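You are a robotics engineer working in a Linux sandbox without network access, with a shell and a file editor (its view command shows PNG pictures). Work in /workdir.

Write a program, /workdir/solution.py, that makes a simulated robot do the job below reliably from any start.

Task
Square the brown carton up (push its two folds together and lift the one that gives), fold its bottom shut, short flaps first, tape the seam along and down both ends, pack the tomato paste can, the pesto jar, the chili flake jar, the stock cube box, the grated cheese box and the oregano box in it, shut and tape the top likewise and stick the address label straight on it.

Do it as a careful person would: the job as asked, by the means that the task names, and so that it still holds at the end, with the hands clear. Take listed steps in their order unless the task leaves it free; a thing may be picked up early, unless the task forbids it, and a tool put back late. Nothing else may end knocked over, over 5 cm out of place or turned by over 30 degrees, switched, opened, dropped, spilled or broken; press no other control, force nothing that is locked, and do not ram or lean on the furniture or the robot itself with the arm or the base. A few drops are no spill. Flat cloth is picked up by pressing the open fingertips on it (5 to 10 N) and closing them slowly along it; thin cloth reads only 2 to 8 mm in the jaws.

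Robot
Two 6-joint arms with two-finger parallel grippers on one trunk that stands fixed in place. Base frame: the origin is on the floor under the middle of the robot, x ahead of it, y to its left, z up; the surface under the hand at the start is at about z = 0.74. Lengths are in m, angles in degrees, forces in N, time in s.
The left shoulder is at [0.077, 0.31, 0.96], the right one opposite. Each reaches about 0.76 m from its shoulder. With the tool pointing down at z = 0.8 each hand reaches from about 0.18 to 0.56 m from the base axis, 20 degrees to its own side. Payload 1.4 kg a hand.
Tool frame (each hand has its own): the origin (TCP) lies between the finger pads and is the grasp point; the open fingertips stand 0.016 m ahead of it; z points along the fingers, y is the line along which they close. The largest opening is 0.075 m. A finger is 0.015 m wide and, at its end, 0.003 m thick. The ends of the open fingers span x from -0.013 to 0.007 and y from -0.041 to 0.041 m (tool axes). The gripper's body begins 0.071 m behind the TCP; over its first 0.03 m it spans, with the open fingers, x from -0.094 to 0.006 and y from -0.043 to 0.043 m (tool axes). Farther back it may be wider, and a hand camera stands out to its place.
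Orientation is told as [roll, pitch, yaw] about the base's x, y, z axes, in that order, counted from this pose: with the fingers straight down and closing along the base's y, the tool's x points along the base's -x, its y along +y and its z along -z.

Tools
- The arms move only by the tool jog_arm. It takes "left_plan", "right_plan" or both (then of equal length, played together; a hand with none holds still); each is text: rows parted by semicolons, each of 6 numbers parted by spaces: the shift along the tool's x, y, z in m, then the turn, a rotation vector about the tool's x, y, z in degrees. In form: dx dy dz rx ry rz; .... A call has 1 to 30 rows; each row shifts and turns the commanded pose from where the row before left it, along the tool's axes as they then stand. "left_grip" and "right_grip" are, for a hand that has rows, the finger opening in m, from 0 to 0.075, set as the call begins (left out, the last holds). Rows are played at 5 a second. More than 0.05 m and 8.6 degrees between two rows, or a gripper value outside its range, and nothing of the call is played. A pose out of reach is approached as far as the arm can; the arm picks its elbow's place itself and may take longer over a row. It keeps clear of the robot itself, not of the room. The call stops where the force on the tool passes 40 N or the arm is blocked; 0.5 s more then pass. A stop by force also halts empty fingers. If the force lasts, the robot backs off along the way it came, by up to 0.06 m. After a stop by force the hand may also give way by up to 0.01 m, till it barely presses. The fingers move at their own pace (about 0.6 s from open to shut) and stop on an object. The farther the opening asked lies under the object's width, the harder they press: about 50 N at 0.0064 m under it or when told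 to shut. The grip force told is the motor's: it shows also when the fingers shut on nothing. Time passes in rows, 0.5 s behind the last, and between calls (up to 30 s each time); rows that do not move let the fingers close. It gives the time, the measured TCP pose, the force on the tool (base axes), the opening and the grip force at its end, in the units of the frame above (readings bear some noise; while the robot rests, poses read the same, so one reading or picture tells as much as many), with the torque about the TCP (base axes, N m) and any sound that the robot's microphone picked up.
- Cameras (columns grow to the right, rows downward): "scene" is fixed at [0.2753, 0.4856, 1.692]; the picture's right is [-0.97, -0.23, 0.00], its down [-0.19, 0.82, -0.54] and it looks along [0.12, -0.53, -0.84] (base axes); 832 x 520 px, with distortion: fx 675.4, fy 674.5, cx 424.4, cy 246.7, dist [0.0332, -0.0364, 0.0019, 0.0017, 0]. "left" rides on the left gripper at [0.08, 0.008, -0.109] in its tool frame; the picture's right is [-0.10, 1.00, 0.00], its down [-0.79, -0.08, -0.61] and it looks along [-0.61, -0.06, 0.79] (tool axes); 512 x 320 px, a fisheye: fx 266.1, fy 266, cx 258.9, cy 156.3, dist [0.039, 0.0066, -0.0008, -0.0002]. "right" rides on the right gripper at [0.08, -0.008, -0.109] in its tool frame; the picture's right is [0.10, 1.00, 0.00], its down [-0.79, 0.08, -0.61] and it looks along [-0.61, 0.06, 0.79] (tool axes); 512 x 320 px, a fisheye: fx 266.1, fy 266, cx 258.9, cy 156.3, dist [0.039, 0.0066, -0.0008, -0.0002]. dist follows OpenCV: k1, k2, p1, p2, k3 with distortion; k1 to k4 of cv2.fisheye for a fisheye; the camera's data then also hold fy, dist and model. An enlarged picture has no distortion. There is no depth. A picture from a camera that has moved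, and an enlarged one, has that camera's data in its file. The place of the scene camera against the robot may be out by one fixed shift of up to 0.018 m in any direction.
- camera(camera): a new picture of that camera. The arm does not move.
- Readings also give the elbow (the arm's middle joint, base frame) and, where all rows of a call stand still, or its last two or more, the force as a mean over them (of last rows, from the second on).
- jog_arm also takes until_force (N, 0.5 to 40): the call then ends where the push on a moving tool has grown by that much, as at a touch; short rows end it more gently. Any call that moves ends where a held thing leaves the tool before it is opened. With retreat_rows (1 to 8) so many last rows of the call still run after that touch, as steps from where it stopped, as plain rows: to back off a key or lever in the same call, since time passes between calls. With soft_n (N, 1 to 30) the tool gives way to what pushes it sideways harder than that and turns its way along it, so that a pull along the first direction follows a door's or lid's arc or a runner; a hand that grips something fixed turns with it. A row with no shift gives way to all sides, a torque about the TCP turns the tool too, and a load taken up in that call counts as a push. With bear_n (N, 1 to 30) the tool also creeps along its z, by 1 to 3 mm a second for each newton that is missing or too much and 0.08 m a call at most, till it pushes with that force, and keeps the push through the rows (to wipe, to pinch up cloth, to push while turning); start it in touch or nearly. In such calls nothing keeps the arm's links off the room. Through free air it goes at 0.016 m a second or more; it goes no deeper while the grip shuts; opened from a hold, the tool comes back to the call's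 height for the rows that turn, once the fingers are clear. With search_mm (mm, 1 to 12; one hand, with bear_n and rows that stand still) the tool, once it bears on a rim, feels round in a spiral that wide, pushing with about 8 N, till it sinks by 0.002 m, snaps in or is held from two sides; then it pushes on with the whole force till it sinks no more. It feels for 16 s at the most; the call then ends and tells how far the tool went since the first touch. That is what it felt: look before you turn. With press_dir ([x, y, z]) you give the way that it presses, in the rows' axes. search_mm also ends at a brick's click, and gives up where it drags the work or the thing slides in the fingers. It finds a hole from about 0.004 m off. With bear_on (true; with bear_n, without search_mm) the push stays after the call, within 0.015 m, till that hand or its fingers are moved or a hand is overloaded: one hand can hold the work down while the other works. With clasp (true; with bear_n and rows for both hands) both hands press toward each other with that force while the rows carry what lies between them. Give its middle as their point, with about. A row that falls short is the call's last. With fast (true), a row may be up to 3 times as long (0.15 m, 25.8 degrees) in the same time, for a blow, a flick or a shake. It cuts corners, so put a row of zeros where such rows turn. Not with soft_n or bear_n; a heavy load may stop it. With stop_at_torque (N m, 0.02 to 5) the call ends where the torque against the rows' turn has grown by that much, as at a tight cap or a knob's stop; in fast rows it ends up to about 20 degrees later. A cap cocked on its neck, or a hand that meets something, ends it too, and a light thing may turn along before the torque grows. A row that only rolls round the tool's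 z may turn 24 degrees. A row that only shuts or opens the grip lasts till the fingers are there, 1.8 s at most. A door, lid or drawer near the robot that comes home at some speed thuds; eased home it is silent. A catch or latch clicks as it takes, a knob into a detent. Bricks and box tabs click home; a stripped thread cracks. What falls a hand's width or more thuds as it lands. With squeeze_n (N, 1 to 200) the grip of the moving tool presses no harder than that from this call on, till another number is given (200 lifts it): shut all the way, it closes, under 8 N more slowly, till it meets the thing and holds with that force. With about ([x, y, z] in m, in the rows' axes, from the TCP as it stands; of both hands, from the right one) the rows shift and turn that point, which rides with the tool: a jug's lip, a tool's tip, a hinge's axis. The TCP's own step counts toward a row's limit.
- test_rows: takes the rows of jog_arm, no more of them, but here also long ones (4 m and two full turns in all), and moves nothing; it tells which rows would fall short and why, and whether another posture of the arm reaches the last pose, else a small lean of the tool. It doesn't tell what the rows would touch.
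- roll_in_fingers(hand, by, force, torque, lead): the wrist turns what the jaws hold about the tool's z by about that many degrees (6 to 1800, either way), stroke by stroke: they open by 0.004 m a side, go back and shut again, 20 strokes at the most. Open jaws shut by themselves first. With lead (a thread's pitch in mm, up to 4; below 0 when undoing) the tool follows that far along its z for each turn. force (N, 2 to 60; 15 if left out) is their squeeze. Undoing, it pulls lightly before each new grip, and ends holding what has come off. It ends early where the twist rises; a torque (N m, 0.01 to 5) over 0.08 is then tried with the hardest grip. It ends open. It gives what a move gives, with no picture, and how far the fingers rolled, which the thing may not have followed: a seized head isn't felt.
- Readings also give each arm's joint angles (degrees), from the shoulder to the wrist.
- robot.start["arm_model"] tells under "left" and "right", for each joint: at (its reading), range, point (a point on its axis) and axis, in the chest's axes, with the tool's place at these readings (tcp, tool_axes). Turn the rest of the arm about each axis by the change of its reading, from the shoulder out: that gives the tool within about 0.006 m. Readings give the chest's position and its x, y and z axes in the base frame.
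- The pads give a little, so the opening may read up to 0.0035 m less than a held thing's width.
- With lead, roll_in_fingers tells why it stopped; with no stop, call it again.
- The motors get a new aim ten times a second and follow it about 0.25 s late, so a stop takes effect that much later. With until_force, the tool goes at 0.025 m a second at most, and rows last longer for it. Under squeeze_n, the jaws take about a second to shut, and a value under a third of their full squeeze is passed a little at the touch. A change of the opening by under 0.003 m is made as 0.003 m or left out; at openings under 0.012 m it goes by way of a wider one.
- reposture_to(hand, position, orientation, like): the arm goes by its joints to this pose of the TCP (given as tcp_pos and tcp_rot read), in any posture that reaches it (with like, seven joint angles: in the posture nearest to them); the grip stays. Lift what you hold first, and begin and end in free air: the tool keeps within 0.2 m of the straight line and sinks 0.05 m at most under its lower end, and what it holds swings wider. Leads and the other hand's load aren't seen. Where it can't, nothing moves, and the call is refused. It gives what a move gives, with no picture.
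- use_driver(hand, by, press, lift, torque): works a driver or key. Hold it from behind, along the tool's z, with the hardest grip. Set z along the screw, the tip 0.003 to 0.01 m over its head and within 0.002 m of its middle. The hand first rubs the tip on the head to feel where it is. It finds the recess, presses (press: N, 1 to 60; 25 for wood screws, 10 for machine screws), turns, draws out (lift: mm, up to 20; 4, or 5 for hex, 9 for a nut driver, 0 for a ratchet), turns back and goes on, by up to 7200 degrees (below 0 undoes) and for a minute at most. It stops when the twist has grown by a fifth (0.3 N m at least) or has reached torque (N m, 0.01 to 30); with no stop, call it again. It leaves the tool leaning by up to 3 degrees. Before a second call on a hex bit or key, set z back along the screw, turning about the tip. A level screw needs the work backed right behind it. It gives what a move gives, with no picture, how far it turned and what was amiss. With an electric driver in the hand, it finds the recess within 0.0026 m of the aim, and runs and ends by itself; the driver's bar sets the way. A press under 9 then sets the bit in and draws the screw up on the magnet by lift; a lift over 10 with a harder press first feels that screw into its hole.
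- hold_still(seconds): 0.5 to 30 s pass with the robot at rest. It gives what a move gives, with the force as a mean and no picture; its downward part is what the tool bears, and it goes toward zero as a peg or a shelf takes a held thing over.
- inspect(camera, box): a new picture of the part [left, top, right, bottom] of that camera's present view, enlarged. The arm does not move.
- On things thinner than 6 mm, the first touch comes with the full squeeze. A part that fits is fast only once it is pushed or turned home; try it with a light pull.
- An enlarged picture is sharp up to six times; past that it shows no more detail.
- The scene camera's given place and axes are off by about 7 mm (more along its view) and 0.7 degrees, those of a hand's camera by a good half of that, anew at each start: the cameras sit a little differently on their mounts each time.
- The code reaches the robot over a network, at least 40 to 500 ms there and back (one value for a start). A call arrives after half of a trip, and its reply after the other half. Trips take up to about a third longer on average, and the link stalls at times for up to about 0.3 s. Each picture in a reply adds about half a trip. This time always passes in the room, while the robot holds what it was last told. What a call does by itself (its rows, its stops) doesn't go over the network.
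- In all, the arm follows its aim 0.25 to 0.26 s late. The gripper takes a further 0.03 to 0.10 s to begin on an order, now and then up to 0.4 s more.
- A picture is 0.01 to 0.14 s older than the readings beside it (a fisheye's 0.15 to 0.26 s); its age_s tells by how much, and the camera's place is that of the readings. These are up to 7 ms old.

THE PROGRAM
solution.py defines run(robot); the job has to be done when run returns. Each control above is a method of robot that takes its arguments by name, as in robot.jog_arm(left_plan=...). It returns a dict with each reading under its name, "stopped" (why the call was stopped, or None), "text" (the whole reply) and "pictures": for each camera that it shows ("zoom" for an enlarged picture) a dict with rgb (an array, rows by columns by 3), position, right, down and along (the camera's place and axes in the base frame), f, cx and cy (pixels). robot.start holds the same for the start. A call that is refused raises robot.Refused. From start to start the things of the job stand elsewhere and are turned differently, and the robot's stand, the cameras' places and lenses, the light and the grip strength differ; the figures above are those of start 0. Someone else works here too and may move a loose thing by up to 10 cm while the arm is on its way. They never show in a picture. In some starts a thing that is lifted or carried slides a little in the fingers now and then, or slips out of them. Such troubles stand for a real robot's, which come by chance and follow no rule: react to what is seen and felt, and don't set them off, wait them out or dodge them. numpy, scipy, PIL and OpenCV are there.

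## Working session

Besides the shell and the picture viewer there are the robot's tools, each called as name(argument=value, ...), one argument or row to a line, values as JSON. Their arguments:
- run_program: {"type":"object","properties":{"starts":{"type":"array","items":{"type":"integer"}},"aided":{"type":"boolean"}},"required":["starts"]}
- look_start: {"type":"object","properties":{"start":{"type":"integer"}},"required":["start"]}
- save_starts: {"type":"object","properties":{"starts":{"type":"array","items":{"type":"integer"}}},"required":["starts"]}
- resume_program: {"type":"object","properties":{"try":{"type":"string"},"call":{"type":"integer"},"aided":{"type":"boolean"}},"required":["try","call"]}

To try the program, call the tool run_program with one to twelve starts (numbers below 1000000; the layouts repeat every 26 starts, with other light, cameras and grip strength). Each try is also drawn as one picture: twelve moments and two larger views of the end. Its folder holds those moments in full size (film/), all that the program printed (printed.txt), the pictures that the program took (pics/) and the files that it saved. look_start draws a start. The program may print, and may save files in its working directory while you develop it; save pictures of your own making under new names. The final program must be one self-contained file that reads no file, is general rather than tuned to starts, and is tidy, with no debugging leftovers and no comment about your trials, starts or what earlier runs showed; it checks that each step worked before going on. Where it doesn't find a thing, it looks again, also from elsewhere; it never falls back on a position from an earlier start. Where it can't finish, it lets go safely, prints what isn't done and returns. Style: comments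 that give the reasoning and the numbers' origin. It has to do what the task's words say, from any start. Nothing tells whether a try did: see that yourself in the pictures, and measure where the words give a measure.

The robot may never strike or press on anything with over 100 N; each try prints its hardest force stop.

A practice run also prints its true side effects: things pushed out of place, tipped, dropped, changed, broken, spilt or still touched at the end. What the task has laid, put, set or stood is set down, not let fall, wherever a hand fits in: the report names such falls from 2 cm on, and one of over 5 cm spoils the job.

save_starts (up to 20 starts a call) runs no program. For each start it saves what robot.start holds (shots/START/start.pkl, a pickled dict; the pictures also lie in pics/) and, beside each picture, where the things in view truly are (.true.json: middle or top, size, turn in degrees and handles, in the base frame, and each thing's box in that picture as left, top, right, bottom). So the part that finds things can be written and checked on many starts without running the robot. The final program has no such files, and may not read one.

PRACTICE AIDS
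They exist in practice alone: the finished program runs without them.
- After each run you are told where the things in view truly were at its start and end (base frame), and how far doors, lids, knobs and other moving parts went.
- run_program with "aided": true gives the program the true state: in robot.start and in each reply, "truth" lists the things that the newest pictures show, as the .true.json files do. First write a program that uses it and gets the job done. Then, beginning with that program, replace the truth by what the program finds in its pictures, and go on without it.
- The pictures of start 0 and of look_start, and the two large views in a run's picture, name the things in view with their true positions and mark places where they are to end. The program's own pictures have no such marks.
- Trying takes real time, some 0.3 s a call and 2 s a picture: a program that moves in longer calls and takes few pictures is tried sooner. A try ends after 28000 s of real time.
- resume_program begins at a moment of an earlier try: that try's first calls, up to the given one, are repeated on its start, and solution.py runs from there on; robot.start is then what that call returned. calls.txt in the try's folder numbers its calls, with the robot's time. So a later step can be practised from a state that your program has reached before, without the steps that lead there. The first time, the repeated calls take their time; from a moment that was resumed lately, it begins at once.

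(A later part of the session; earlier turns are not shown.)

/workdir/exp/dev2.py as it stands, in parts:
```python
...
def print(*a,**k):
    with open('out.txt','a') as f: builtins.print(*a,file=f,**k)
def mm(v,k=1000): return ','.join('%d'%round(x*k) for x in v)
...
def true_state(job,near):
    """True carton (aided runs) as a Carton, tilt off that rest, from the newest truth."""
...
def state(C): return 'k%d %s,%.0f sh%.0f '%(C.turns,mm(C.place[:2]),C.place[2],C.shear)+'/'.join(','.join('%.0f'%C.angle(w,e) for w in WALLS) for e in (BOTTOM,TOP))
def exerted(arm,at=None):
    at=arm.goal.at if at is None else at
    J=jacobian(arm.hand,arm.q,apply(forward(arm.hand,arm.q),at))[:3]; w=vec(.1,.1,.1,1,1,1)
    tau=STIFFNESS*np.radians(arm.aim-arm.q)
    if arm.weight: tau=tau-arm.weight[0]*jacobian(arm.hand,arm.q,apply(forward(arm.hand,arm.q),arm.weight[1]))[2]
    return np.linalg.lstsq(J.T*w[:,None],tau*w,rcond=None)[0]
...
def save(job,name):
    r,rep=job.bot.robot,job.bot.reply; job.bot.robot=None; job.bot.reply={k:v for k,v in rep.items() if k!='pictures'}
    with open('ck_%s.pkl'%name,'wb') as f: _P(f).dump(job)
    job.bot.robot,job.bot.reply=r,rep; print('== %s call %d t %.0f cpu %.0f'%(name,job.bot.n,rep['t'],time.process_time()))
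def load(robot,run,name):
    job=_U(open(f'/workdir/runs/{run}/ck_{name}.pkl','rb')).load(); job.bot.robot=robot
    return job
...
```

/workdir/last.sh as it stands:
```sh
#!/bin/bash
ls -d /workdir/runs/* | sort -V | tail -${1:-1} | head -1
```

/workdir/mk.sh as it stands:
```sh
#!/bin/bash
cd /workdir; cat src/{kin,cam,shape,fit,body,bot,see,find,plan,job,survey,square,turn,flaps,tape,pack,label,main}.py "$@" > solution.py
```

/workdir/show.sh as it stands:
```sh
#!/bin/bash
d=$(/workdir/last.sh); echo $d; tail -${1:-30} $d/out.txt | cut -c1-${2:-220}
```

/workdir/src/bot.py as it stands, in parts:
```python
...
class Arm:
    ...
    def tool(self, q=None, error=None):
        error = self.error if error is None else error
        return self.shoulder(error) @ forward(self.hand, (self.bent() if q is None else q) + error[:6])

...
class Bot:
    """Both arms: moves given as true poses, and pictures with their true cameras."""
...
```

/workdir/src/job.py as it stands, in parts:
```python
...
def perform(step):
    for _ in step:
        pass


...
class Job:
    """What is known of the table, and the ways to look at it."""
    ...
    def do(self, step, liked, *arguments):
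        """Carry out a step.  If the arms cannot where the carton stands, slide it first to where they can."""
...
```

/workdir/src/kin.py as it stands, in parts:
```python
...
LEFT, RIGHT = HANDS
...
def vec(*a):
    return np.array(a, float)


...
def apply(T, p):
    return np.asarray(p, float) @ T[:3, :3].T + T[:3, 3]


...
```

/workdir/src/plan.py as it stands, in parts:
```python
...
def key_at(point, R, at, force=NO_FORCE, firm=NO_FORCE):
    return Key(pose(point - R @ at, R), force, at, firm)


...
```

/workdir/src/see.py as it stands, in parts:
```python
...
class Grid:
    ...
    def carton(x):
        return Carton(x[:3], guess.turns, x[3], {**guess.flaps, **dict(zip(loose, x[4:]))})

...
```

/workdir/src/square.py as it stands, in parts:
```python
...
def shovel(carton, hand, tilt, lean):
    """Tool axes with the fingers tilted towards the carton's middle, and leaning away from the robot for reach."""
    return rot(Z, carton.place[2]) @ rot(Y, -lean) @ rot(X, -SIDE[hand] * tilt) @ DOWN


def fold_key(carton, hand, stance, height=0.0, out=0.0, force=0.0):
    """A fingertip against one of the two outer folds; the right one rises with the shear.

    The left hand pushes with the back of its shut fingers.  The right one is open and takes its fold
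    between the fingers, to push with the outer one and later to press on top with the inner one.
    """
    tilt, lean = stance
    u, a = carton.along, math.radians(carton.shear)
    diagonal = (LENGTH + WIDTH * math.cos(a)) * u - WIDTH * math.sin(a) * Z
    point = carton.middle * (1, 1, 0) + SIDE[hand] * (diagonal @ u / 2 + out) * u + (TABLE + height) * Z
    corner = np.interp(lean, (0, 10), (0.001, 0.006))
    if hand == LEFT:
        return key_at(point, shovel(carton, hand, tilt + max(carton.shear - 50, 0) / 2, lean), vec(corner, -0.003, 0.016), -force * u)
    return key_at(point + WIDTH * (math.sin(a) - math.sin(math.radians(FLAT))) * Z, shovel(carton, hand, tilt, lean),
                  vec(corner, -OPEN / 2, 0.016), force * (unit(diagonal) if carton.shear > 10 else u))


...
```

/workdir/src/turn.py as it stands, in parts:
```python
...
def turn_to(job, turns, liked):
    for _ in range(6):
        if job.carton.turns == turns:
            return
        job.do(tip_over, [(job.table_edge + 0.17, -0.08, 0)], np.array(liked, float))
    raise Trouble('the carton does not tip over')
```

```bash
cd /workdir && grep -n "^def \|    def " old/src_0527/job.py && sed -n '/def fold_key/,/def overbend/p' old/src_0527/job.py | head -120
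```

```text
13:def standing(x, y, phi, end_up):
19:def heading(T):
24:def sideways(T):
31:    def __init__(self, robot):
38:    def panels(self):
41:    def around(self, *but):
45:    def travel(self, goals, grips=None, rest=0):
48:    def park(self, *hands):
53:    def survey(self):
75:    def square_up(self, x, y):
84:        def keys(place, angle, heights, out=0.0, force=0.0):
94:        def go(*moments, **options):
97:        def level(height):
100:        def tip(hand):
136:    def crease(self, seconds):
147:        def key(angle, force, lift=0.0):
166:    def clasp(self, poses, spot, squeeze=5.5, follow=(0.0, 0.3, 0.6)):
196:    def tumble(self, x, y, phi, back, up, squeeze=5.5):
212:        def landing(tilt):
230:    def flap_touch(self, wall, end, angle, reach, force=0.0, along=0.0):
238:    def flap_pushes(self, wall, end, angles, aside=NO_FORCE, reach=0.066):
246:    def fold(self, walls, end, angle):
```

```bash
cd /workdir && cat src/shape.py src/plan.py
```

```text
# The carton, between its creases: length, width, height, flap length, board thickness.
LENGTH, WIDTH, HEIGHT, FLAP, BOARD = 0.24, 0.17, 0.101, 0.085, 0.0035
TABLE = 0.74
HALF = vec(LENGTH / 2 + BOARD, WIDTH / 2 + BOARD, HEIGHT / 2 + BOARD / 2)     # of the shut carton, outside
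WALLS = ('front', 'left', 'back', 'right')
LONG, SHORT = WALLS[::2], WALLS[1::2]
BOTTOM, TOP = -1, 1
FLAPS = [(wall, end) for wall in WALLS for end in (BOTTOM, TOP)]
FLAT = 2.3                          # degrees the flat carton's walls stand open by themselves
CORNERS = np.array(list(itertools.product((-1, 1), repeat=3)))


def carton_panels(T, shear=90.0, flaps=None):
    """The twelve panels as (pose, half sizes).

    T is the carton's middle: x along it to the left wall, y from the front wall to the
    back wall, z from the bottom to the top.  flaps maps (wall, -1 bottom or +1 top) to degrees folded in.
    """
    a = math.radians(shear)
    lean = WIDTH * vec(-math.cos(a), math.sin(a), 0)
    left, right = (LENGTH * X - lean) / 2, (-LENGTH * X - lean) / 2
    panels = []
    for wall, p, q in zip(WALLS, (right, left, left + lean, right + lean), (left, left + lean, right + lean, right)):
        span = np.linalg.norm(q - p)
        along = (q - p) / span
        inward = np.cross(Z, along)
        middle = (p + q) / 2 - inward * BOARD / 2
        half_height = HEIGHT / 2 - (BOARD if wall in ('left', 'right') else 0)
        panels.append((T @ pose(middle, np.column_stack([along, inward, Z])), vec(span / 2, BOARD / 2, half_height)))
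        for end in (-1, 1):
            b = math.radians((flaps or {}).get((wall, end), 0.0))
            out = end * Z * math.cos(b) + inward * math.sin(b)
            frame = pose(middle + end * half_height * Z + out * FLAP / 2,
                         np.column_stack([along, np.cross(out, along), out]))
            panels.append((T @ frame, vec(span / 2 - 0.003, BOARD / 2, FLAP / 2)))
    return panels


class Carton:
    """The carton at rest with its middle over x, y, turned by phi from lying along the base's y.

    turns counts quarter turns away from the robot: 0 on its front wall with the bottom towards the robot,
    1 bottom up on its open top flaps, 2 on its back wall, 3 on its shut bottom.
    """

    def __init__(self, place, turns=0, shear=FLAT, flaps=None):
        self.place, self.turns, self.shear, self.flaps = vec(*place), turns % 4, shear, flaps or {}
        self.across, self.along, _ = rot(Z, place[2]).T
        lying = BOARD + WIDTH / 2 * math.sin(math.radians(shear))
        self.middle = vec(*place[:2], TABLE + (lying, HEIGHT / 2 + FLAP, lying, HALF[2])[self.turns])
        self.T = pose(self.middle, rot(Z, place[2]) @ rot(Y, 90 * turns) @ np.column_stack([Y, Z, X]))

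    def panels(self):
        return carton_panels(self.T, self.shear, self.flaps)

    def corners(self):
        return np.vstack([apply(F, half * CORNERS) for F, half in self.panels])

    def at(self, place, turns=0):
        return Carton(place, self.turns + turns, self.shear, self.flaps)

    def folded(self, walls, end, angle):
        return Carton(self.place, self.turns, self.shear, {**self.flaps, **{(wall, end): angle for wall in walls}})

    def flap(self, wall, end):
        return self.panels[3 * WALLS.index(wall) + (3 + end) // 2]

    def angle(self, wall, end):
        return self.flaps.get((wall, end), 0.0)


def ray_hits(origin, rays, boxes):
    """Distance along each ray to the first box (infinite where it meets none)."""
    nearest = np.full(len(rays), np.inf)
    for T, half in boxes:
        o = (origin - T[:3, 3]) @ T[:3, :3]
        d = rays @ T[:3, :3]
        d = np.where(np.abs(d) < 1e-9, 1e-9, d)
        t0, t1 = (-half - o) / d, (half - o) / d
        enter, leave = np.minimum(t0, t1).max(1), np.maximum(t0, t1).min(1)
        nearest = np.where((enter < leave) & (enter > 0), np.minimum(nearest, enter), nearest)
    return nearest


def outline(view, camera, boxes, spacing=0.008):
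    """Points of the boxes' outline in a view: box numbers, places in those boxes, pixels, outward normals."""
    owner, local, step = [], [], []
    for i, (_, half) in enumerate(boxes):
        for k in range(3):
            count = int(2 * half[k] / spacing)
            for s1, s2 in ((1, 1), (1, -1), (-1, 1), (-1, -1)) if count else ():
                p = np.tile(half * np.roll([0, s1, s2], k), (count, 1))
                p[:, k] = half[k] * ((np.arange(count) + 0.5) * 2 / count - 1)
                owner += [i] * count
                local.append(p)
                step.append(np.tile(np.eye(3)[k] * 1e-3, (count, 1)))
    owner, local, step = np.array(owner), np.vstack(local), np.vstack(step)
    world = placed(boxes, owner, local)
    pixels = view.project(world, camera)
    tangent = view.project(placed(boxes, owner, local + step), camera) - pixels
    keep = view.visible(pixels) & (np.linalg.norm(tangent, axis=1) > 0.1)
    owner, local, pixels, tangent = owner[keep], local[keep], pixels[keep], tangent[keep]
    normals = unit(tangent[:, ::-1] * [1, -1])

    def covered(offset):
        return np.isfinite(ray_hits(camera[:3, 3], view.rays(pixels + offset * normals, camera), boxes))

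    # Slots a few pixels wide show nothing of the background, so the outside must be clear for some way.
    ahead, behind = covered(0.15), covered(-0.15)
    keep = (ahead != behind) & ~np.where(ahead, covered(-5), covered(5))
    normals = np.where(ahead[:, None], -normals, normals)
    return owner[keep], local[keep], pixels[keep], normals[keep]


def placed(boxes, owner, local):
    frames = np.array([T for T, _ in boxes])[owner]
    return np.einsum('nij,nj->ni', frames[:, :3, :3], local) + frames[:, :3, 3]


def ring(half, spacing):
    """Points round the top of a solid, in its own frame, and their outward directions."""
    if half[1] == 0:
        out = np.array([rot(Z, a)[:, 0] for a in np.arange(0, 360, math.degrees(spacing / half[0]))])
        return out * half[0] + half[2] * Z, out
    points, out = [], []
    for normal, along in ((X, Y), (-X, Y), (Y, X), (-Y, X)):
        steps = np.arange(spacing - along @ half, along @ half - spacing / 2, spacing)
        points += [(normal + Z) * half + s * along for s in steps]
        out += [normal] * len(steps)
    return np.array(points), np.array(out)


def rims(view, camera, solids):
    """Like outline, for the edges round the solids' tops."""
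    rings = [ring(half, 0.004) for _, half in solids]
    owner = np.concatenate([np.full(len(points), i) for i, (points, _) in enumerate(rings)])
    local, out = (np.vstack(parts) for parts in zip(*rings))
    pixels = view.project(placed(solids, owner, local), camera)
    tangent = view.project(placed(solids, owner, local + 1e-3 * np.cross(Z, out)), camera) - pixels
    keep = view.visible(pixels)
    return owner[keep], local[keep], pixels[keep], unit(tangent[keep, ::-1] * [1, -1])


def yaw_of(T):
    return math.degrees(math.atan2(T[1, 0], T[0, 0]))


class Touch:
    """One moment of a fingertip's push: where, which way, the force, and how the things stand then."""

    def __init__(self, point, push, force, boxes, turn=np.eye(3)):
        self.point, self.push, self.force = np.asarray(point, float), unit(push), np.asarray(force, float)
        self.boxes, self.turn, self.avoid = boxes, turn, None


TIP_CORNERS = vec([0.007, 0.003, 0.016], [0.007, -0.003, 0.016], [-0.005, 0.003, 0.016], [-0.005, -0.003, 0.016])
# The corners of the rail plate, the back of the motor and the camera.
OUTERMOST = np.array([(x, y, -0.067, 0.013) for x in (-0.083, -0.005) for y in (-0.03, 0.03)] + [PALM[34], PALM[-1]])


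def key_at(point, R, at, force=NO_FORCE, firm=NO_FORCE):
    return Key(pose(point - R @ at, R), force, at, firm)


def fingertip_keys(arm, touches, obstacles, follow=(0.0,), slant=(0, 90), near=0.012, firm=NO_FORCE):
    """Keys for the shut fingertips along the touches, and how good they are (1 is ample, under 0 fails).

    The hand may turn by a share (one of `follow`) of what the touched thing turns.  Of all orientations
    the one is taken that keeps farthest from joint limits, obstacles and the rest of the touched thing.
    """
    probes = [touches[i] for i in sorted(set(np.rint(np.linspace(0, len(touches) - 1, 6)).astype(int)))]
    turns = {(t, share): from_rotvec(share * rotvec(t.turn)) for t in touches for share in follow}

    def keys(R, share, some):
        frames = [turns[t, share] @ R for t in some]
        at = TIP_CORNERS[np.argmax(TIP_CORNERS @ sum(F.T @ t.push for F, t in zip(frames, some)))]
        return [key_at(t.point, F, at, t.force, firm) for F, t in zip(frames, some)]

    def posture(T, touch):
        angle = np.degrees(np.arccos(np.minimum(T[..., :3, 2] @ touch.push, 1)))
        return np.min([joint_margin(inverse(arm.hand, T)) / 14, 1 + (angle - slant[0]) / 10, 1 + (slant[1] - angle) / 20], 0)

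    def fit(balls, touch):
        """The hand has to fit in a cone that stands on the contact, with a fifth of the distance to spare."""
        away = np.linalg.norm(balls[:, :3] - touch.point, axis=1)
        spare = np.where(away > near, distances(balls, touch.boxes) / np.minimum(away + 1e-9, 0.1) / 0.2, 2)
        return np.minimum(spare, (distances(balls, obstacles) - 0.004) / 0.02)

    def merit(R, share, floor):
        worst = 2.0
        for key, touch in zip(keys(R, share, probes), probes):
            balls = arm.balls(key.T, 0.0)
            worst = min(worst, posture(key.T, touch), fit(balls[len(LINKS):], touch).min(),
                        clearance(balls[:len(LINKS)], touch.boxes + obstacles) / 0.03,
                        2.0 if touch.avoid is None else (apart(balls, touch.avoid) - 0.012) / 0.02)
            if worst <= floor:
                return worst
            worst = min(worst, arm.margin(key) / 10)
        return worst

    # All orientations are first sifted at once by the joints and by the hand's outermost points.
    pool = ORIENTATIONS[ORIENTATIONS[:, :, 2] @ probes[len(probes) // 2].push > 0.1]
    shares = np.arange(len(pool)) % len(follow)
    bound = np.full(len(pool), 2.0)
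    for touch in probes:
        live = np.nonzero(bound > -0.5)[0]
        R = np.array([turns[touch, share] for share in follow])[shares[live]] @ pool[live]
        T = poses(touch.point - R @ TIP, R)
        bound[live] = np.minimum(bound[live], posture(T, touch))
        T, live = T[bound[live] > -0.5], live[bound[live] > -0.5]
        places = (OUTERMOST[:, :3] @ T[:, :3, :3].transpose(0, 2, 1) + T[:, None, :3, 3]).reshape(-1, 3)
        balls = np.column_stack([places, np.tile(OUTERMOST[:, 3], len(live))])
        bound[live] = np.minimum(bound[live], fit(balls, touch).reshape(-1, len(OUTERMOST)).min(1))
    best = (-1.0, pool[0], follow[0])
    for i in np.argsort(-bound)[:400]:
        if bound[i] > best[0]:
            best = max(best, (merit(pool[i], follow[shares[i]], best[0]), pool[i], follow[shares[i]]), key=first)
    rng = np.random.default_rng(0)
    for spread in np.linspace(9, 1.5, 70 if best[0] > -0.6 else 0):
        R = from_rotvec(rng.normal(size=3) * spread) @ best[1]
        best = max(best, (merit(R, best[2], best[0]), R, best[2]), key=first)
    return keys(*best[1:], touches), best[0]


def eased(key, shift=NO_FORCE):
    """The key without its force, and shifted."""
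    return Key(shifted(key.T, shift), NO_FORCE, key.at)


def crowding(balls, solids):
    """Grows steeply as the balls near any of the solids: by 1 for each that they touch."""
    return np.exp(-np.maximum(gaps(balls, solids).min(1), -0.03) / 0.006).sum()


def strain(arm, T):
    """Likewise for the joint limits."""
    return 2 * math.exp(-max(arm.margin(T), -30) / 4)


def least(cost, limits):
    """The step within the limits (either way) that costs least."""
    limits = np.asarray(limits, float)
    return limits * minimize(lambda u: math.log(cost(u * limits) + 0.01 * (1 + u @ u)), np.zeros(len(limits)), method='L-BFGS-B',
                             bounds=[(-1, 1)] * len(limits), options={'maxiter': 8, 'eps': 0.02}).x


def way_up(arm, T, gap, load, solids, rise):
    """Poses from T upward, 0.02 m apart, each swerving and turning a little to where there is most room."""
    way = [T]
    while way[-1][2, 3] < T[2, 3] + rise:
        def step(x):
            return pose(way[-1][:3, 3] + (x[0], x[1], 0.02), from_rotvec(x[2:]) @ way[-1][:3, :3])

        way.append(step(least(lambda x: crowding(arm_balls(arm.hand, step(x), gap, load), solids) + strain(arm, step(x)),
                              (0.01, 0.01, 6, 6, 6))))
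    return way
```

```bash
cd /workdir && sed -n 75,228p old/src_0527/job.py
```

```text
    def square_up(self, x, y):
        """Push the folds together, lift the right one, and crease the walls beyond square so that they stay."""
        bot = self.bot
        start = vec(*self.carton[:2, 3], heading(self.carton))
        # The left hand pushes with the back of its shut fingers; the right one, open, takes its fold
        # between the fingers, to push with the outer one and later to press on top with the inner one.
        at = {LEFT: vec(0.001, -0.003, 0.016), RIGHT: vec(0.001, -OPEN / 2, 0.016)}
        floor, felt = {h: TABLE for h in HANDS}, {h: 0.0 for h in HANDS}

        def keys(place, angle, heights, out=0.0, force=0.0):
            Q, a = rot(Z, place[2]), math.radians(angle)
            u, middle = Q @ Y, vec(place[0], place[1], 0)
            lean = WIDTH * (Z * math.sin(a) - u * math.cos(a))
            points = {LEFT: middle + LENGTH / 2 * u, RIGHT: middle - LENGTH / 2 * u + lean - WIDTH * math.sin(math.radians(FLAT)) * Z}
            tilt = {LEFT: -20 - 0.5 * max(angle - 50, 0), RIGHT: 10}
            push = {LEFT: -u, RIGHT: unit(LENGTH * u - lean) if angle > 10 else u}
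            return {h: key_at(points[h] + (SIDE[h] * out + felt[h]) * u + (floor[h] + heights[h]) * Z,
                              Q @ rot(X, tilt[h]) @ DOWN, at[h], force * push[h]) for h in HANDS}

        def go(*moments, **options):
            bot.move({h: [m[h] for m in moments] for h in HANDS}, **options)

        def level(height):
            return {h: height for h in HANDS}

        def tip(hand):
            return apply(self.arms[hand].tool(), at[hand])

        self.travel({h: k.T for h, k in keys(start, FLAT, level(0.05), 0.009).items()}, {LEFT: 0.0, RIGHT: OPEN})
        go(keys(start, FLAT, level(0.008), 0.009))
        go(keys(start, FLAT, level(-0.005), 0.009), step=0.004)
        floor.update({h: tip(h)[2] for h in HANDS})
        print('floor', floor)
        # The right fold stands 7 to 14 mm over the table; a fingertip higher than 9 mm slips over it.
        for right, most in ((5.5, 15), (4, 19), (7, 22)):
            heights = {LEFT: 0.0005, RIGHT: right / 1000}
            # Force without contact would swing the soft wrists up and over the folds, so touch them first.
            go(keys(start, FLAT, heights, 0.009), keys(start, FLAT, heights, -0.01), step=0.004)
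            for hand, key in keys(start, FLAT, heights).items():
                felt[hand] += (tip(hand) - apply(key.T, key.at)) @ key.T[:3, 1]
            go(*[keys(start, FLAT, heights, -0.008 * (1 - force / 8), force) for force in (2, 4, 6, 8)])
            span = np.linalg.norm(tip(LEFT) - tip(RIGHT))
            print(felt, span, self.told())
            rise = [keys(start, angle, heights, 0, force) for angle, force in
                    ((7.4, 8), (7.4, most), (10, most), (14, most - 3), (19, 10), (25, 8), (30, 7))]
            for k in rise:
                go(k, step=0.005)
                print(span - np.linalg.norm(tip(LEFT) - tip(RIGHT)), self.told())
            # At 30 degrees the folds are 13.5 mm nearer each other.
            if span - np.linalg.norm(tip(LEFT) - tip(RIGHT)) > 0.007:
                break
            go(keys(start, FLAT, heights, 0, 7), keys(start, FLAT, heights), keys(start, FLAT, heights, 0.009), step=0.01)
        else:
            raise Trouble('neither fold gives')
        goal = vec(x, y, 0)
        go(*[keys(start + (goal - start) * np.clip((angle - 30) / 55, 0, 1), angle, heights, 0, 5)
             for angle in (40, 50, 60, 70, 80, 88)], step=0.015)
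        print(self.told())
        self.carton, self.shear = lying(*goal), 90.0
        self.crease(9)

    def crease(self, seconds):
        """Shear the lying carton on to its creases' stop at 135 degrees and hold it there.

        Friction under the right hand's inner fingertip draws the upper wall along, so nothing has to
        hold the carton back.  The creases take a set with time: after nine seconds they spring back to square.
        """
        bot, arm = self.bot, self.arms[RIGHT]
        Q = rot(Z, heading(self.carton))
        u, at = Q @ Y, vec(0.001, OPEN / 2 + 0.0015, 0.016)
        top = apply(arm.tool(), at) * [1, 1, 0] + (TABLE + WIDTH + 2 * BOARD) * Z

        def key(angle, force, lift=0.0):
            a = math.radians(angle)
            return key_at(top + WIDTH * ((math.sin(a) - 1) * Z - math.cos(a) * u) + lift * Z,
                          Q @ rot(X, max(0, 10 - 0.4 * (angle - 90))) @ DOWN, at, force)

        bot.move({RIGHT: [key(90, 3 * u, 0.006), key(90, 3 * u - 8 * Z)]}, step=0.005)
        left = self.arms[LEFT].goal
        bot.move({LEFT: [eased(left), eased(left, 0.012 * u + 0.02 * Z), eased(left, 0.02 * u + 0.09 * Z)]})
        self.park(LEFT)
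        bot.move({RIGHT: [key(a, (3 * u - 8 * Z) * max(0, (130 - a) / 40) - 4 * Z * min(1, (a - 90) / 40))
                          for a in range(95, 141, 5)]})
        print(self.told())
        bot.wait(seconds)
        bot.move({RIGHT: [key(a, NO_FORCE, 0.004) for a in range(135, 89, -5)]})
        bot.move({RIGHT: [pose(arm.goal.T[:3, 3] + 0.03 * Z - 0.02 * u, Q @ rot(Y, -15) @ DOWN)]})
        print(self.told())

    # ---- turning and shifting the carton between the fingertips ----

    def clasp(self, poses, spot, squeeze=5.5, follow=(0.0, 0.3, 0.6)):
        """Take the end walls at `spot` (the carton's y, z) between the fingertips and lead it through the poses."""
        keys = {}
        for hand, arm in self.arms.items():
            touches = [Touch(apply(T, (SIDE[hand] * HALF[0], *spot)), -SIDE[hand] * T[:3, 0],
                             -SIDE[hand] * squeeze * T[:3, 0], carton_panels(T, 90.0, self.flaps),
                             T[:3, :3] @ poses[0][:3, :3].T) for T in poses]
            keys[hand], merit = fingertip_keys(arm, touches, self.around(), follow, slant=(42, 90))
            print(hand, 'merit', merit, keys[hand][0].T[:3, 2], keys[hand][-1].T[:3, 2], keys[hand][0].at)
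            if merit < 0:
                raise Trouble('the %s hand cannot follow the carton' % hand)
        out = {h: SIDE[h] * poses[0][:3, 0] for h in HANDS}
        self.travel({h: eased(keys[h][0], 0.016 * out[h]).T for h in HANDS}, {h: 0.0 for h in HANDS})
        # The walls lean by some millimetres, so close in till the two tips together lag behind their aims.
        for depth in np.arange(0.0, 0.035, 0.005):
            self.bot.move({h: [eased(keys[h][0], -depth * out[h])] for h in HANDS}, step=0.005)
            felt = {h: self.arms[h].miss(keys[h][0]) @ out[h] for h in HANDS}
            if sum(felt.values()) + 2 * depth > 0.007:
                break
        else:
            raise Trouble('the fingertips met no carton')
        print('felt', felt)
        keys = {h: [Key(shifted(k.T, felt[h] * SIDE[h] * T[:3, 0]), k.force, k.at) for k, T in zip(keys[h], poses)] for h in HANDS}
        self.bot.move({h: keys[h][:1] for h in HANDS})
        for i in range(1, len(poses), self.chunk):
            self.bot.move({h: keys[h][i:i + self.chunk] for h in HANDS}, step=0.012, turn=4)
            print(self.told())
        self.carton = poses[-1]
        self.bot.move({h: [eased(keys[h][-1]), eased(keys[h][-1], 0.016 * SIDE[h] * poses[-1][:3, 0])] for h in HANDS}, step=0.008)

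    def tumble(self, x, y, phi, back, up, squeeze=5.5):
        """Tip the carton a quarter turn away from the robot, so that it ends at x, y, turned to phi.

        The tips take it `back` and `up` from its middle.  As they rise, its weight turns it between
        them with its far lower edge trailing on the table; that edge swings through under the tips,
        and as they sink again it takes the carton the rest of the way.
        """
        T = self.carton
        u = T[:3, 0]
        ahead = np.cross(u, Z)
        corners = np.array([apply(F, half * s) for F, half in self.panels() for s in itertools.product((-1, 1), repeat=3)])
        edge = T[:3, 3] * [1, 1, 0] + TABLE * Z + ahead * ((corners - T[:3, 3]) @ ahead).max()
        spot = T[:3, 3] + up * Z - back * ahead
        over = math.degrees(math.atan2((edge - spot) @ ahead, spot[2] - TABLE))
        held = apply(inv(T), spot)

        def landing(tilt):
            swung = turned(turned(T, u, 90, edge), Z, phi - heading(T), edge)
            return shifted(turned(turned(T, u, tilt, edge), Z, phi - heading(T), edge), vec(x, y, swung[2, 3]) - swung[:3, 3])

        swung = min(90.0, over + 27)
        goal = apply(landing(swung), held)
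        poses = []
        for tilt in np.linspace(0, over, 9):
            share = np.clip((tilt - 5) / (over - 5), 0, 1)
            P = turned(turned(T, u, tilt, edge), Z, share * (phi - heading(T)), edge)
            poses.append(shifted(P, (spot + share * (goal - spot) - apply(P, held)) * [1, 1, 0] + 0.007 * share * Z))
        top = apply(poses[-1], held)
        poses += [shifted(landing(swung), top - goal)] + [landing(tilt) for tilt in np.linspace(swung, 90, 1 + int((95 - swung) / 6))]
        self.clasp(poses + [shifted(poses[-1], -0.002 * Z)], held[1:], squeeze)
        self.carton = poses[-1]

    # ---- folding ----
```

```bash
cd /workdir && cat >> exp/dev2.py <<'EOF'
def split_calls(when,rows=2,spy=True):
    """From now on, calls for which when(n) holds are sent a few rows at a time, with the readings printed."""
    play=Bot.play
    def parts(self,aims,grips=None,**o):
        if not when(self): return play(self,aims,grips,**o)
        for i in range(0,max(map(len,aims.values())),rows):
            play(self,{h:q[i:i+rows] for h,q in aims.items()},grips,**o)
            s=' '.join('%s %s F%s R%s'%(h[0],mm(apply(self.arms[h].tool(),self.arms[h].goal.at)),mm(exerted(self.arms[h]),1),mm(self.reply[h+'_wrist_force'],1)) for h in aims)
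            t=spy and true_state(JOB[0],JOB[0].carton)
            print('   ',i,s,state(t[0])[:22]+' t%.0f'%t[1] if t else '')
    Bot.play=parts
JOB=[None]
EOF
sed -i 's/job.bot.robot=robot$/job.bot.robot=robot; JOB[0]=job/' exp/dev2.py
cat > exp/t2.py <<'EOF'
@guarded
def run(robot):
    job=load(robot,'085_start7','survey')
    flag=[]
    def when(b):
        if b.n==60 and not flag: flag.append(1); return True
    split_calls(when,1)
    def ex(self,step,*o): perform(step)
    Job.expect=ex
    job.do(opening,[job.carton.place])
EOF
./mk.sh exp/dev2.py exp/t2.py
```

```text
(no output)
```

resume_program(
  try="085_start7",
  call=52,
  aided=true,
)

```text
start 7: the program ran to its end; ended at 156 s after 26 calls; force stops 0; side effects: none; picture: runs/086_start7/film.png
truly, at the start (base frame, m): brown carton middle [0.451, -0.115, 0.742], turned -85.0 degrees; tomato paste can middle [0.545, 0.136, 0.78], turned 83.0 degrees; brown carton inside top [0.407, -0.119, 0.828], turned -85.0 degrees; pesto jar middle [0.447, 0.14, 0.782], turned 88.0 degrees; chili flake jar middle [0.349, 0.143, 0.784], turned 93.0 degrees; stock cube box middle [0.548, 0.236, 0.764], turned 87.0 degrees; grated cheese box middle [0.45, 0.24, 0.778], turned 92.0 degrees; oregano box middle [0.352, 0.243, 0.774], turned 86.0 degrees; address label middle [0.608, -0.493, 0.815], turned -89.0 degrees; brown carton front bottom flap middle [0.357, -0.123, 0.742], turned to 0.0 degrees (shut 90.0, open 0.0); brown carton left bottom flap middle [0.358, -0.088, 0.749], turned to 0.0 degrees (shut 90.0, open 0.0); brown carton back bottom flap middle [0.373, -0.293, 0.752], turned to 0.0 degrees (shut 90.0, open 0.0); brown carton left wall middle [0.448,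 -0.08, 0.749], turned to 2.0 degrees (shut 90.0, open 0.0); brown carton back wall middle [0.467, -0.284, 0.752], turned to 178.0 degrees (shut 90.0, open 0.0); brown carton left top flap middle [0.537, -0.072, 0.749], turned to 0.0 degrees (shut 90.0, open 0.0); brown carton front top flap middle [0.544, -0.106, 0.742], turned to 0.0 degrees (shut 90.0, open 0.0)
truly, at the end (base frame, m): brown carton middle [0.461, -0.2, 0.742], turned -88.0 degrees; tomato paste can middle [0.545, 0.136, 0.78], turned 83.0 degrees; brown carton inside top [0.417, -0.202, 0.828], turned -88.0 degrees; pesto jar middle [0.447, 0.14, 0.782], turned 88.0 degrees; chili flake jar middle [0.349, 0.143, 0.784], turned 93.0 degrees; stock cube box middle [0.548, 0.236, 0.764], turned 87.0 degrees; grated cheese box middle [0.45, 0.24, 0.778], turned 92.0 degrees; oregano box middle [0.352, 0.243, 0.774], turned 86.0 degrees; address label middle [0.608, -0.493, 0.815], turned -89.0 degrees; brown carton back wall middle [0.462, -0.21, 0.915], turned to 93.6 degrees (shut 90.0, open 0.0); brown carton right wall middle [0.467, -0.327, 0.828], turned to 86.4 degrees (shut 90.0, open 0.0); brown carton back bottom flap middle [0.368, -0.214, 0.915], turned to 0.0 degrees (shut 90.0, open 0.0); brown carton back top flap middle [0.556, -0.206, 0.915], turned to 0.0 degrees (shut 90.0, open 0.0); brown carton right bottom flap middle [0.377, -0.331, 0.828], turned to -0.0 degrees (shut 90.0, open 0.0); brown carton right top flap middle [0.557, -0.323, 0.828], turned to -0.0 degrees (shut 90.0, open 0.0); brown carton left wall middle [0.456, -0.083, 0.829], turned to 86.4 degrees (shut 90.0, open 0.0)
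truly, parts that move: brown carton front bottom flap turns from 90 (shut) to 0 (open) degrees: 0 at the start, 0 to 0.4 on the way, 0.4 at the end; brown carton left bottom flap turns from 90 (shut) to 0 (open) degrees: 0 at the start, 0 to 0 on the way, 0 at the end; brown carton back bottom flap turns from 90 (shut) to 0 (open) degrees: 0 at the start, 0 to 0 on the way, 0 at the end; brown carton left wall turns from 90 (shut) to 0 (open) degrees: 2 at the start, 2 to 135 on the way, 86.4 at the end; brown carton back wall turns from 90 (shut) to 0 (open) degrees: 178 at the start, 45 to 178 on the way, 93.6 at the end; brown carton left top flap turns from 90 (shut) to 0 (open) degrees: 0 at the start, 0 to 0 on the way, 0 at the end; brown carton front top flap turns from 90 (shut) to 0 (open) degrees: 0 at the start, 0 to 0.1 on the way, 0.1 at the end; brown carton back top flap turns from 90 (shut) to 0 (open) degrees: 0 at the start, 0 to 0 on the way, 0 at the end
```

```bash
cd /workdir && ./show.sh 60 400
```

```text
/workdir/runs/086_start7
52 opening (0.458,-0.199,5.15) 0.95
55 close look (-0.00223,-0.00159,0.124) {(20,0) (12,20)}
57 floor (0.743,0.741)
59 felt {-0.00302 -0.00362} 0.403
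60 gave 0.0115
    0 l 443,-1,743 F0,-7,-2 R2,6,2 r 470,-376,836 F0,6,0 R4,-7,1 k0 458,-187,4 sh34 0,0 t0
    1 l 443,-2,743 F0,-8,-3 R-3,9,3 r 468,-372,846 F-1,5,2 R1,-4,-1 k0 457,-186,4 sh37 0,0 t0
    2 l 444,-7,743 F0,-8,-4 R-5,10,4 r 466,-364,857 F0,4,0 R-1,-2,-1 k0 457,-184,4 sh44 0,0 t0
    3 l 446,-14,743 F0,-8,-4 R-4,9,5 r 465,-359,868 F0,3,-1 R4,-3,0 k0 457,-185,3 sh50 0,0 t0
    4 l 447,-25,743 F0,-7,-2 R-5,9,3 r 466,-353,876 F0,3,1 R1,-3,0 k0 459,-188,3 sh57 0,0 t0
    5 l 450,-35,744 F0,-6,-2 R0,3,1 r 465,-347,886 F0,3,-1 R2,-4,2 k0 459,-190,3 sh64 0,0 t0
    6 l 450,-42,743 F0,-6,-1 R-3,8,2 r 465,-342,892 F0,3,-1 R2,-3,1 k0 459,-191,3 sh69 0,0 t0
    7 l 452,-52,744 F0,-5,0 R-1,3,0 r 464,-334,898 F0,2,-1 R1,-2,4 k0 459,-192,3 sh75 0,0 t0
    8 l 454,-63,746 F0,-5,-1 R-2,2,0 r 461,-327,901 F0,2,0 R1,-2,0 k0 459,-194,2 sh82 0,0 t1
    9 l 454,-72,745 F0,-2,1 R-6,4,0 r 460,-320,903 F-1,2,2 R1,-2,0 k0 459,-195,2 sh87 0,0 t1
    10 l 456,-84,747 F-1,-3,0 R1,1,-1 r 458,-309,906 F0,1,1 R0,-1,-1 k0 458,-195,1 sh95 0,0 t1
```

```bash
cd /workdir && python3 - <<'EOF'
import re
s=open('src/square.py').read()
old="""    if hand == LEFT:
        return key_at(point, shovel("""
new="""    if hand == LEFT:
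        # Once the wall is steep the fingertip climbs it a little: pushed along the table, it would dig in.
        climb = np.interp(carton.shear, (25, 70), (0, 0.009))
        return key_at(point + climb * (Z - u / math.tan(a)), shovel("""
assert old in s
s=s.replace(old,new).replace("""shovel(carton, hand, tilt + max(carton.shear - 50, 0) / 2, lean), vec(corner, -0.003, 0.016), -force * u)""","""shovel(carton, hand, tilt + max(carton.shear - 50, 0) / 2, lean),
                      vec(corner, -0.003, 0.016), -force * u)""")
open('src/square.py','w').write(s)
EOF
cat > exp/t2.py <<'EOF'
@guarded
def run(robot):
    job=load(robot,'085_start7','square')
    split_calls(lambda b: b.n>=140 and np.linalg.norm(b.arms[LEFT].goal.force)>1,2)
    turn_to(job,1,[(0.44,-0.1,24)]); save(job,'up')
EOF
./mk.sh exp/dev2.py exp/t2.py
```

```text
(no output)
```

resume_program(
  try="085_start7",
  call=134,
  aided=true,
)

```text
start 7: the program ran to its end; ended at 314 s after 29 calls; force stops 1, the hardest at 40 N; side effects: none; picture: runs/087_start7/film.png
truly, at the start (base frame, m): brown carton middle [0.451, -0.115, 0.742], turned -85.0 degrees; tomato paste can middle [0.545, 0.136, 0.78], turned 83.0 degrees; brown carton inside top [0.407, -0.119, 0.828], turned -85.0 degrees; pesto jar middle [0.447, 0.14, 0.782], turned 88.0 degrees; chili flake jar middle [0.349, 0.143, 0.784], turned 93.0 degrees; stock cube box middle [0.548, 0.236, 0.764], turned 87.0 degrees; grated cheese box middle [0.45, 0.24, 0.778], turned 92.0 degrees; oregano box middle [0.352, 0.243, 0.774], turned 86.0 degrees; address label middle [0.608, -0.493, 0.815], turned -89.0 degrees; brown carton front bottom flap middle [0.357, -0.123, 0.742], turned to 0.0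 degrees (shut 90.0, open 0.0); brown carton left bottom flap middle [0.358, -0.088, 0.749], turned to 0.0 degrees (shut 90.0, open 0.0); brown carton back bottom flap middle [0.373, -0.293, 0.752], turned to 0.0 degrees (shut 90.0, open 0.0); brown carton left wall middle [0.448, -0.08, 0.749], turned to 2.0 degrees (shut 90.0, open 0.0); brown carton back wall middle [0.467, -0.284, 0.752], turned to 178.0 degrees (shut 90.0, open 0.0); brown carton left top flap middle [0.537, -0.072, 0.749], turned to 0.0 degrees (shut 90.0, open 0.0); brown carton front top flap middle [0.544, -0.106, 0.742], turned to 0.0 degrees (shut 90.0, open 0.0)
truly, at the end (base frame, m): brown carton middle [0.358, -0.193, 0.876], turned -55.0 degrees; tomato paste can middle [0.545, 0.136, 0.78], turned 83.0 degrees; pesto jar middle [0.447, 0.14, 0.782], turned 88.0 degrees; chili flake jar middle [0.349, 0.143, 0.784], turned 93.0 degrees; stock cube box middle [0.548, 0.236, 0.764], turned 87.0 degrees; grated cheese box middle [0.45, 0.24, 0.778], turned 92.0 degrees; oregano box middle [0.352, 0.243, 0.774], turned 86.0 degrees; address label middle [0.608, -0.493, 0.815], turned -89.0 degrees; brown carton left bottom flap middle [0.374, -0.077, 0.966], turned to 0.3 degrees (shut 90.0, open 0.0); brown carton right bottom flap middle [0.512, -0.277, 0.966], turned to 0.1 degrees (shut 90.0, open 0.0); brown carton left wall middle [0.374, -0.077, 0.876], turned to 64.7 degrees (shut 90.0, open 0.0); brown carton front bottom flap middle [0.358, -0.192, 0.97], turned to 0.5 degrees (shut 90.0, open 0.0); brown carton back bottom flap middle [0.528, -0.162, 0.97], turned to 0.0 degrees (shut 90.0, open 0.0); brown carton right wall middle [0.512, -0.277, 0.876], turned to 64.7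 degrees (shut 90.0, open 0.0); brown carton back wall middle [0.528, -0.162, 0.876], turned to 115.3 degrees (shut 90.0, open 0.0); brown carton left top flap middle [0.374, -0.077, 0.787], turned to 0.1 degrees (shut 90.0, open 0.0)
truly, parts that move: brown carton front bottom flap turns from 90 (shut) to 0 (open) degrees: 0 at the start, 0 to 0.6 on the way, 0.5 at the end; brown carton left bottom flap turns from 90 (shut) to 0 (open) degrees: 0 at the start, 0 to 0.3 on the way, 0.3 at the end; brown carton back bottom flap turns from 90 (shut) to 0 (open) degrees: 0 at the start, 0 to 0 on the way, 0 at the end; brown carton left wall turns from 90 (shut) to 0 (open) degrees: 2 at the start, 2 to 135.1 on the way, 64.7 at the end; brown carton back wall turns from 90 (shut) to 0 (open) degrees: 178 at the start, 45 to 178 on the way, 115.3 at the end; brown carton left top flap turns from 90 (shut) to 0 (open) degrees: 0 at the start, 0 to 0.2 on the way, 0.1 at the end; brown carton front top flap turns from 90 (shut) to 0 (open) degrees: 0 at the start, -0.4 to 2.1 on the way, -0.4 at the end; brown carton back top flap turns from 90 (shut) to 0 (open) degrees: 0 at the start, 0 to 0 on the way, 0 at the end
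```

```bash
cd /workdir && ./show.sh 60 400
```

```text
/workdir/runs/087_start7
134 tip_over (0.469,-0.222,3.63) 1.39
134 tumble (0.469,-0.222,3.63) (0.44,-0.18,18) 1.39
139 felt {-0.00443 -0.00321}
    0 l 430,-103,853 F0,-8,-1 R4,1,-2 r 444,-342,848 F0,5,1 R2,-6,0 k0 467,-222,3 sh86 -2, t9
    2 l 426,-98,872 F0,-4,1 R2,3,-4 r 449,-336,870 F0,6,0 R-2,-3,0 k0 468,-216,5 sh86 -2, t17
    4 l 423,-92,889 F0,-4,1 R-1,4,-4 r 452,-330,886 F0,6,1 R1,-6,-2 k0 466,-210,7 sh86 -2, t24
    6 l 419,-87,904 F1,-5,1 R0,5,-1 r 456,-324,903 F-1,6,1 R1,-6,-2 k0 465,-203,9 sh86 -2, t33
    0 l 415,-81,918 F0,-6,0 R3,4,0 r 461,-317,916 F-1,6,0 R-1,-2,-2 k0 462,-196,11 sh85 -2 t43
    2 l 411,-77,927 F1,-6,0 R-1,6,-2 r 465,-310,925 F-2,5,1 R2,-6,-1 k0 459,-191,13 sh85 -2 t53
    4 l 407,-72,931 F1,-5,1 R-2,5,-2 r 469,-304,931 F-1,6,0 R3,-6,-1 k0 431,-192,16 sh84 -2 t111
    6 l 404,-67,935 F1,-6,0 R-6,6,-2 r 474,-296,936 F0,8,-2 R-2,-2,-1 k0 434,-185,18 sh82 -2 t104
    0 l 407,-73,943 F0,-2,0 R-5,3,0 r 467,-289,940 F1,3,0 R-1,-1,0 k0 441,-181,34 sh67 0, t90
    2 l 407,-72,942 F0,-2,-1 R-6,2,0 r 467,-289,940 F1,3,0 R0,-1,0 k0 441,-181,34 sh67 0, t90
    4 l 406,-72,934 F-1,0,0 R2,0,2 r 467,-287,933 F1,3,-1 R0,-2,0 k0 442,-180,34 sh67 0, t90
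    6 l 405,-72,918 F0,-2,-1 R-1,1,-1 r 468,-284,924 F1,6,-5 R0,-2,4 k0 443,-178,35 sh65 -2 t90
    8 l 405,-72,916 F0,-2,-1 R-2,3,0 r 469,-283,924 F1,5,-5 R-1,-3,6 k0 443,-177,35 sh65 -2 t90
157 LOOK 38,11 k1 454,-190,31 sh83 -2,-2,2,-0/2,-6,1,-0 | true k1 443,-177,35 sh65 0,0,0,0/2,0,1,-0 t0
160 LOOK 39,30 k1 456,-176,29 sh77 0,0,5,-0/-4,1,6,0 | true k1 443,-177,35 sh65 0,0,0,0/-0,1,6,0 t0
163 LOOK 39,22 k1 452,-178,29 sh77 1,-0,-2,0/-2,1,3,1 | true k1 443,-177,35 sh65 0,0,0,0/-2,1,3,1 t0
FAILED ^^^^^^^^^^^^^^^^^^^^^^^^^^^^^^^^^^^^^^^^^
  File "solution.py", line 1427, in do
    perform(plan)
    ~~~~~~~^^^^^^
  File "solution.py", line 1271, in perform
    for _ in step:
             ^^^^
  File "solution.py", line 1773, in tip_over
    job.expect(step, goal, carton.at((carton.place + goal.place) / 2))
    ~~~~~~~~~~^^^^^^^^^^^^^^^^^^^^^^^^^^^^^^^^^^^^^^^^^^^^^^^^^^^^^^^^
  File "solution.py", line 1406, in expect
    self.look_at_carton(*outcomes)
    ~~~~~~~~~~~~~~~~~~~^^^^^^^^^^^
  File "solution.py", line 1382, in look_at_carton
    raise Trouble('the carton does not stand in any way that was foreseen')
<run_path>.Trouble: the carton does not stand in any way that was foreseen
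```

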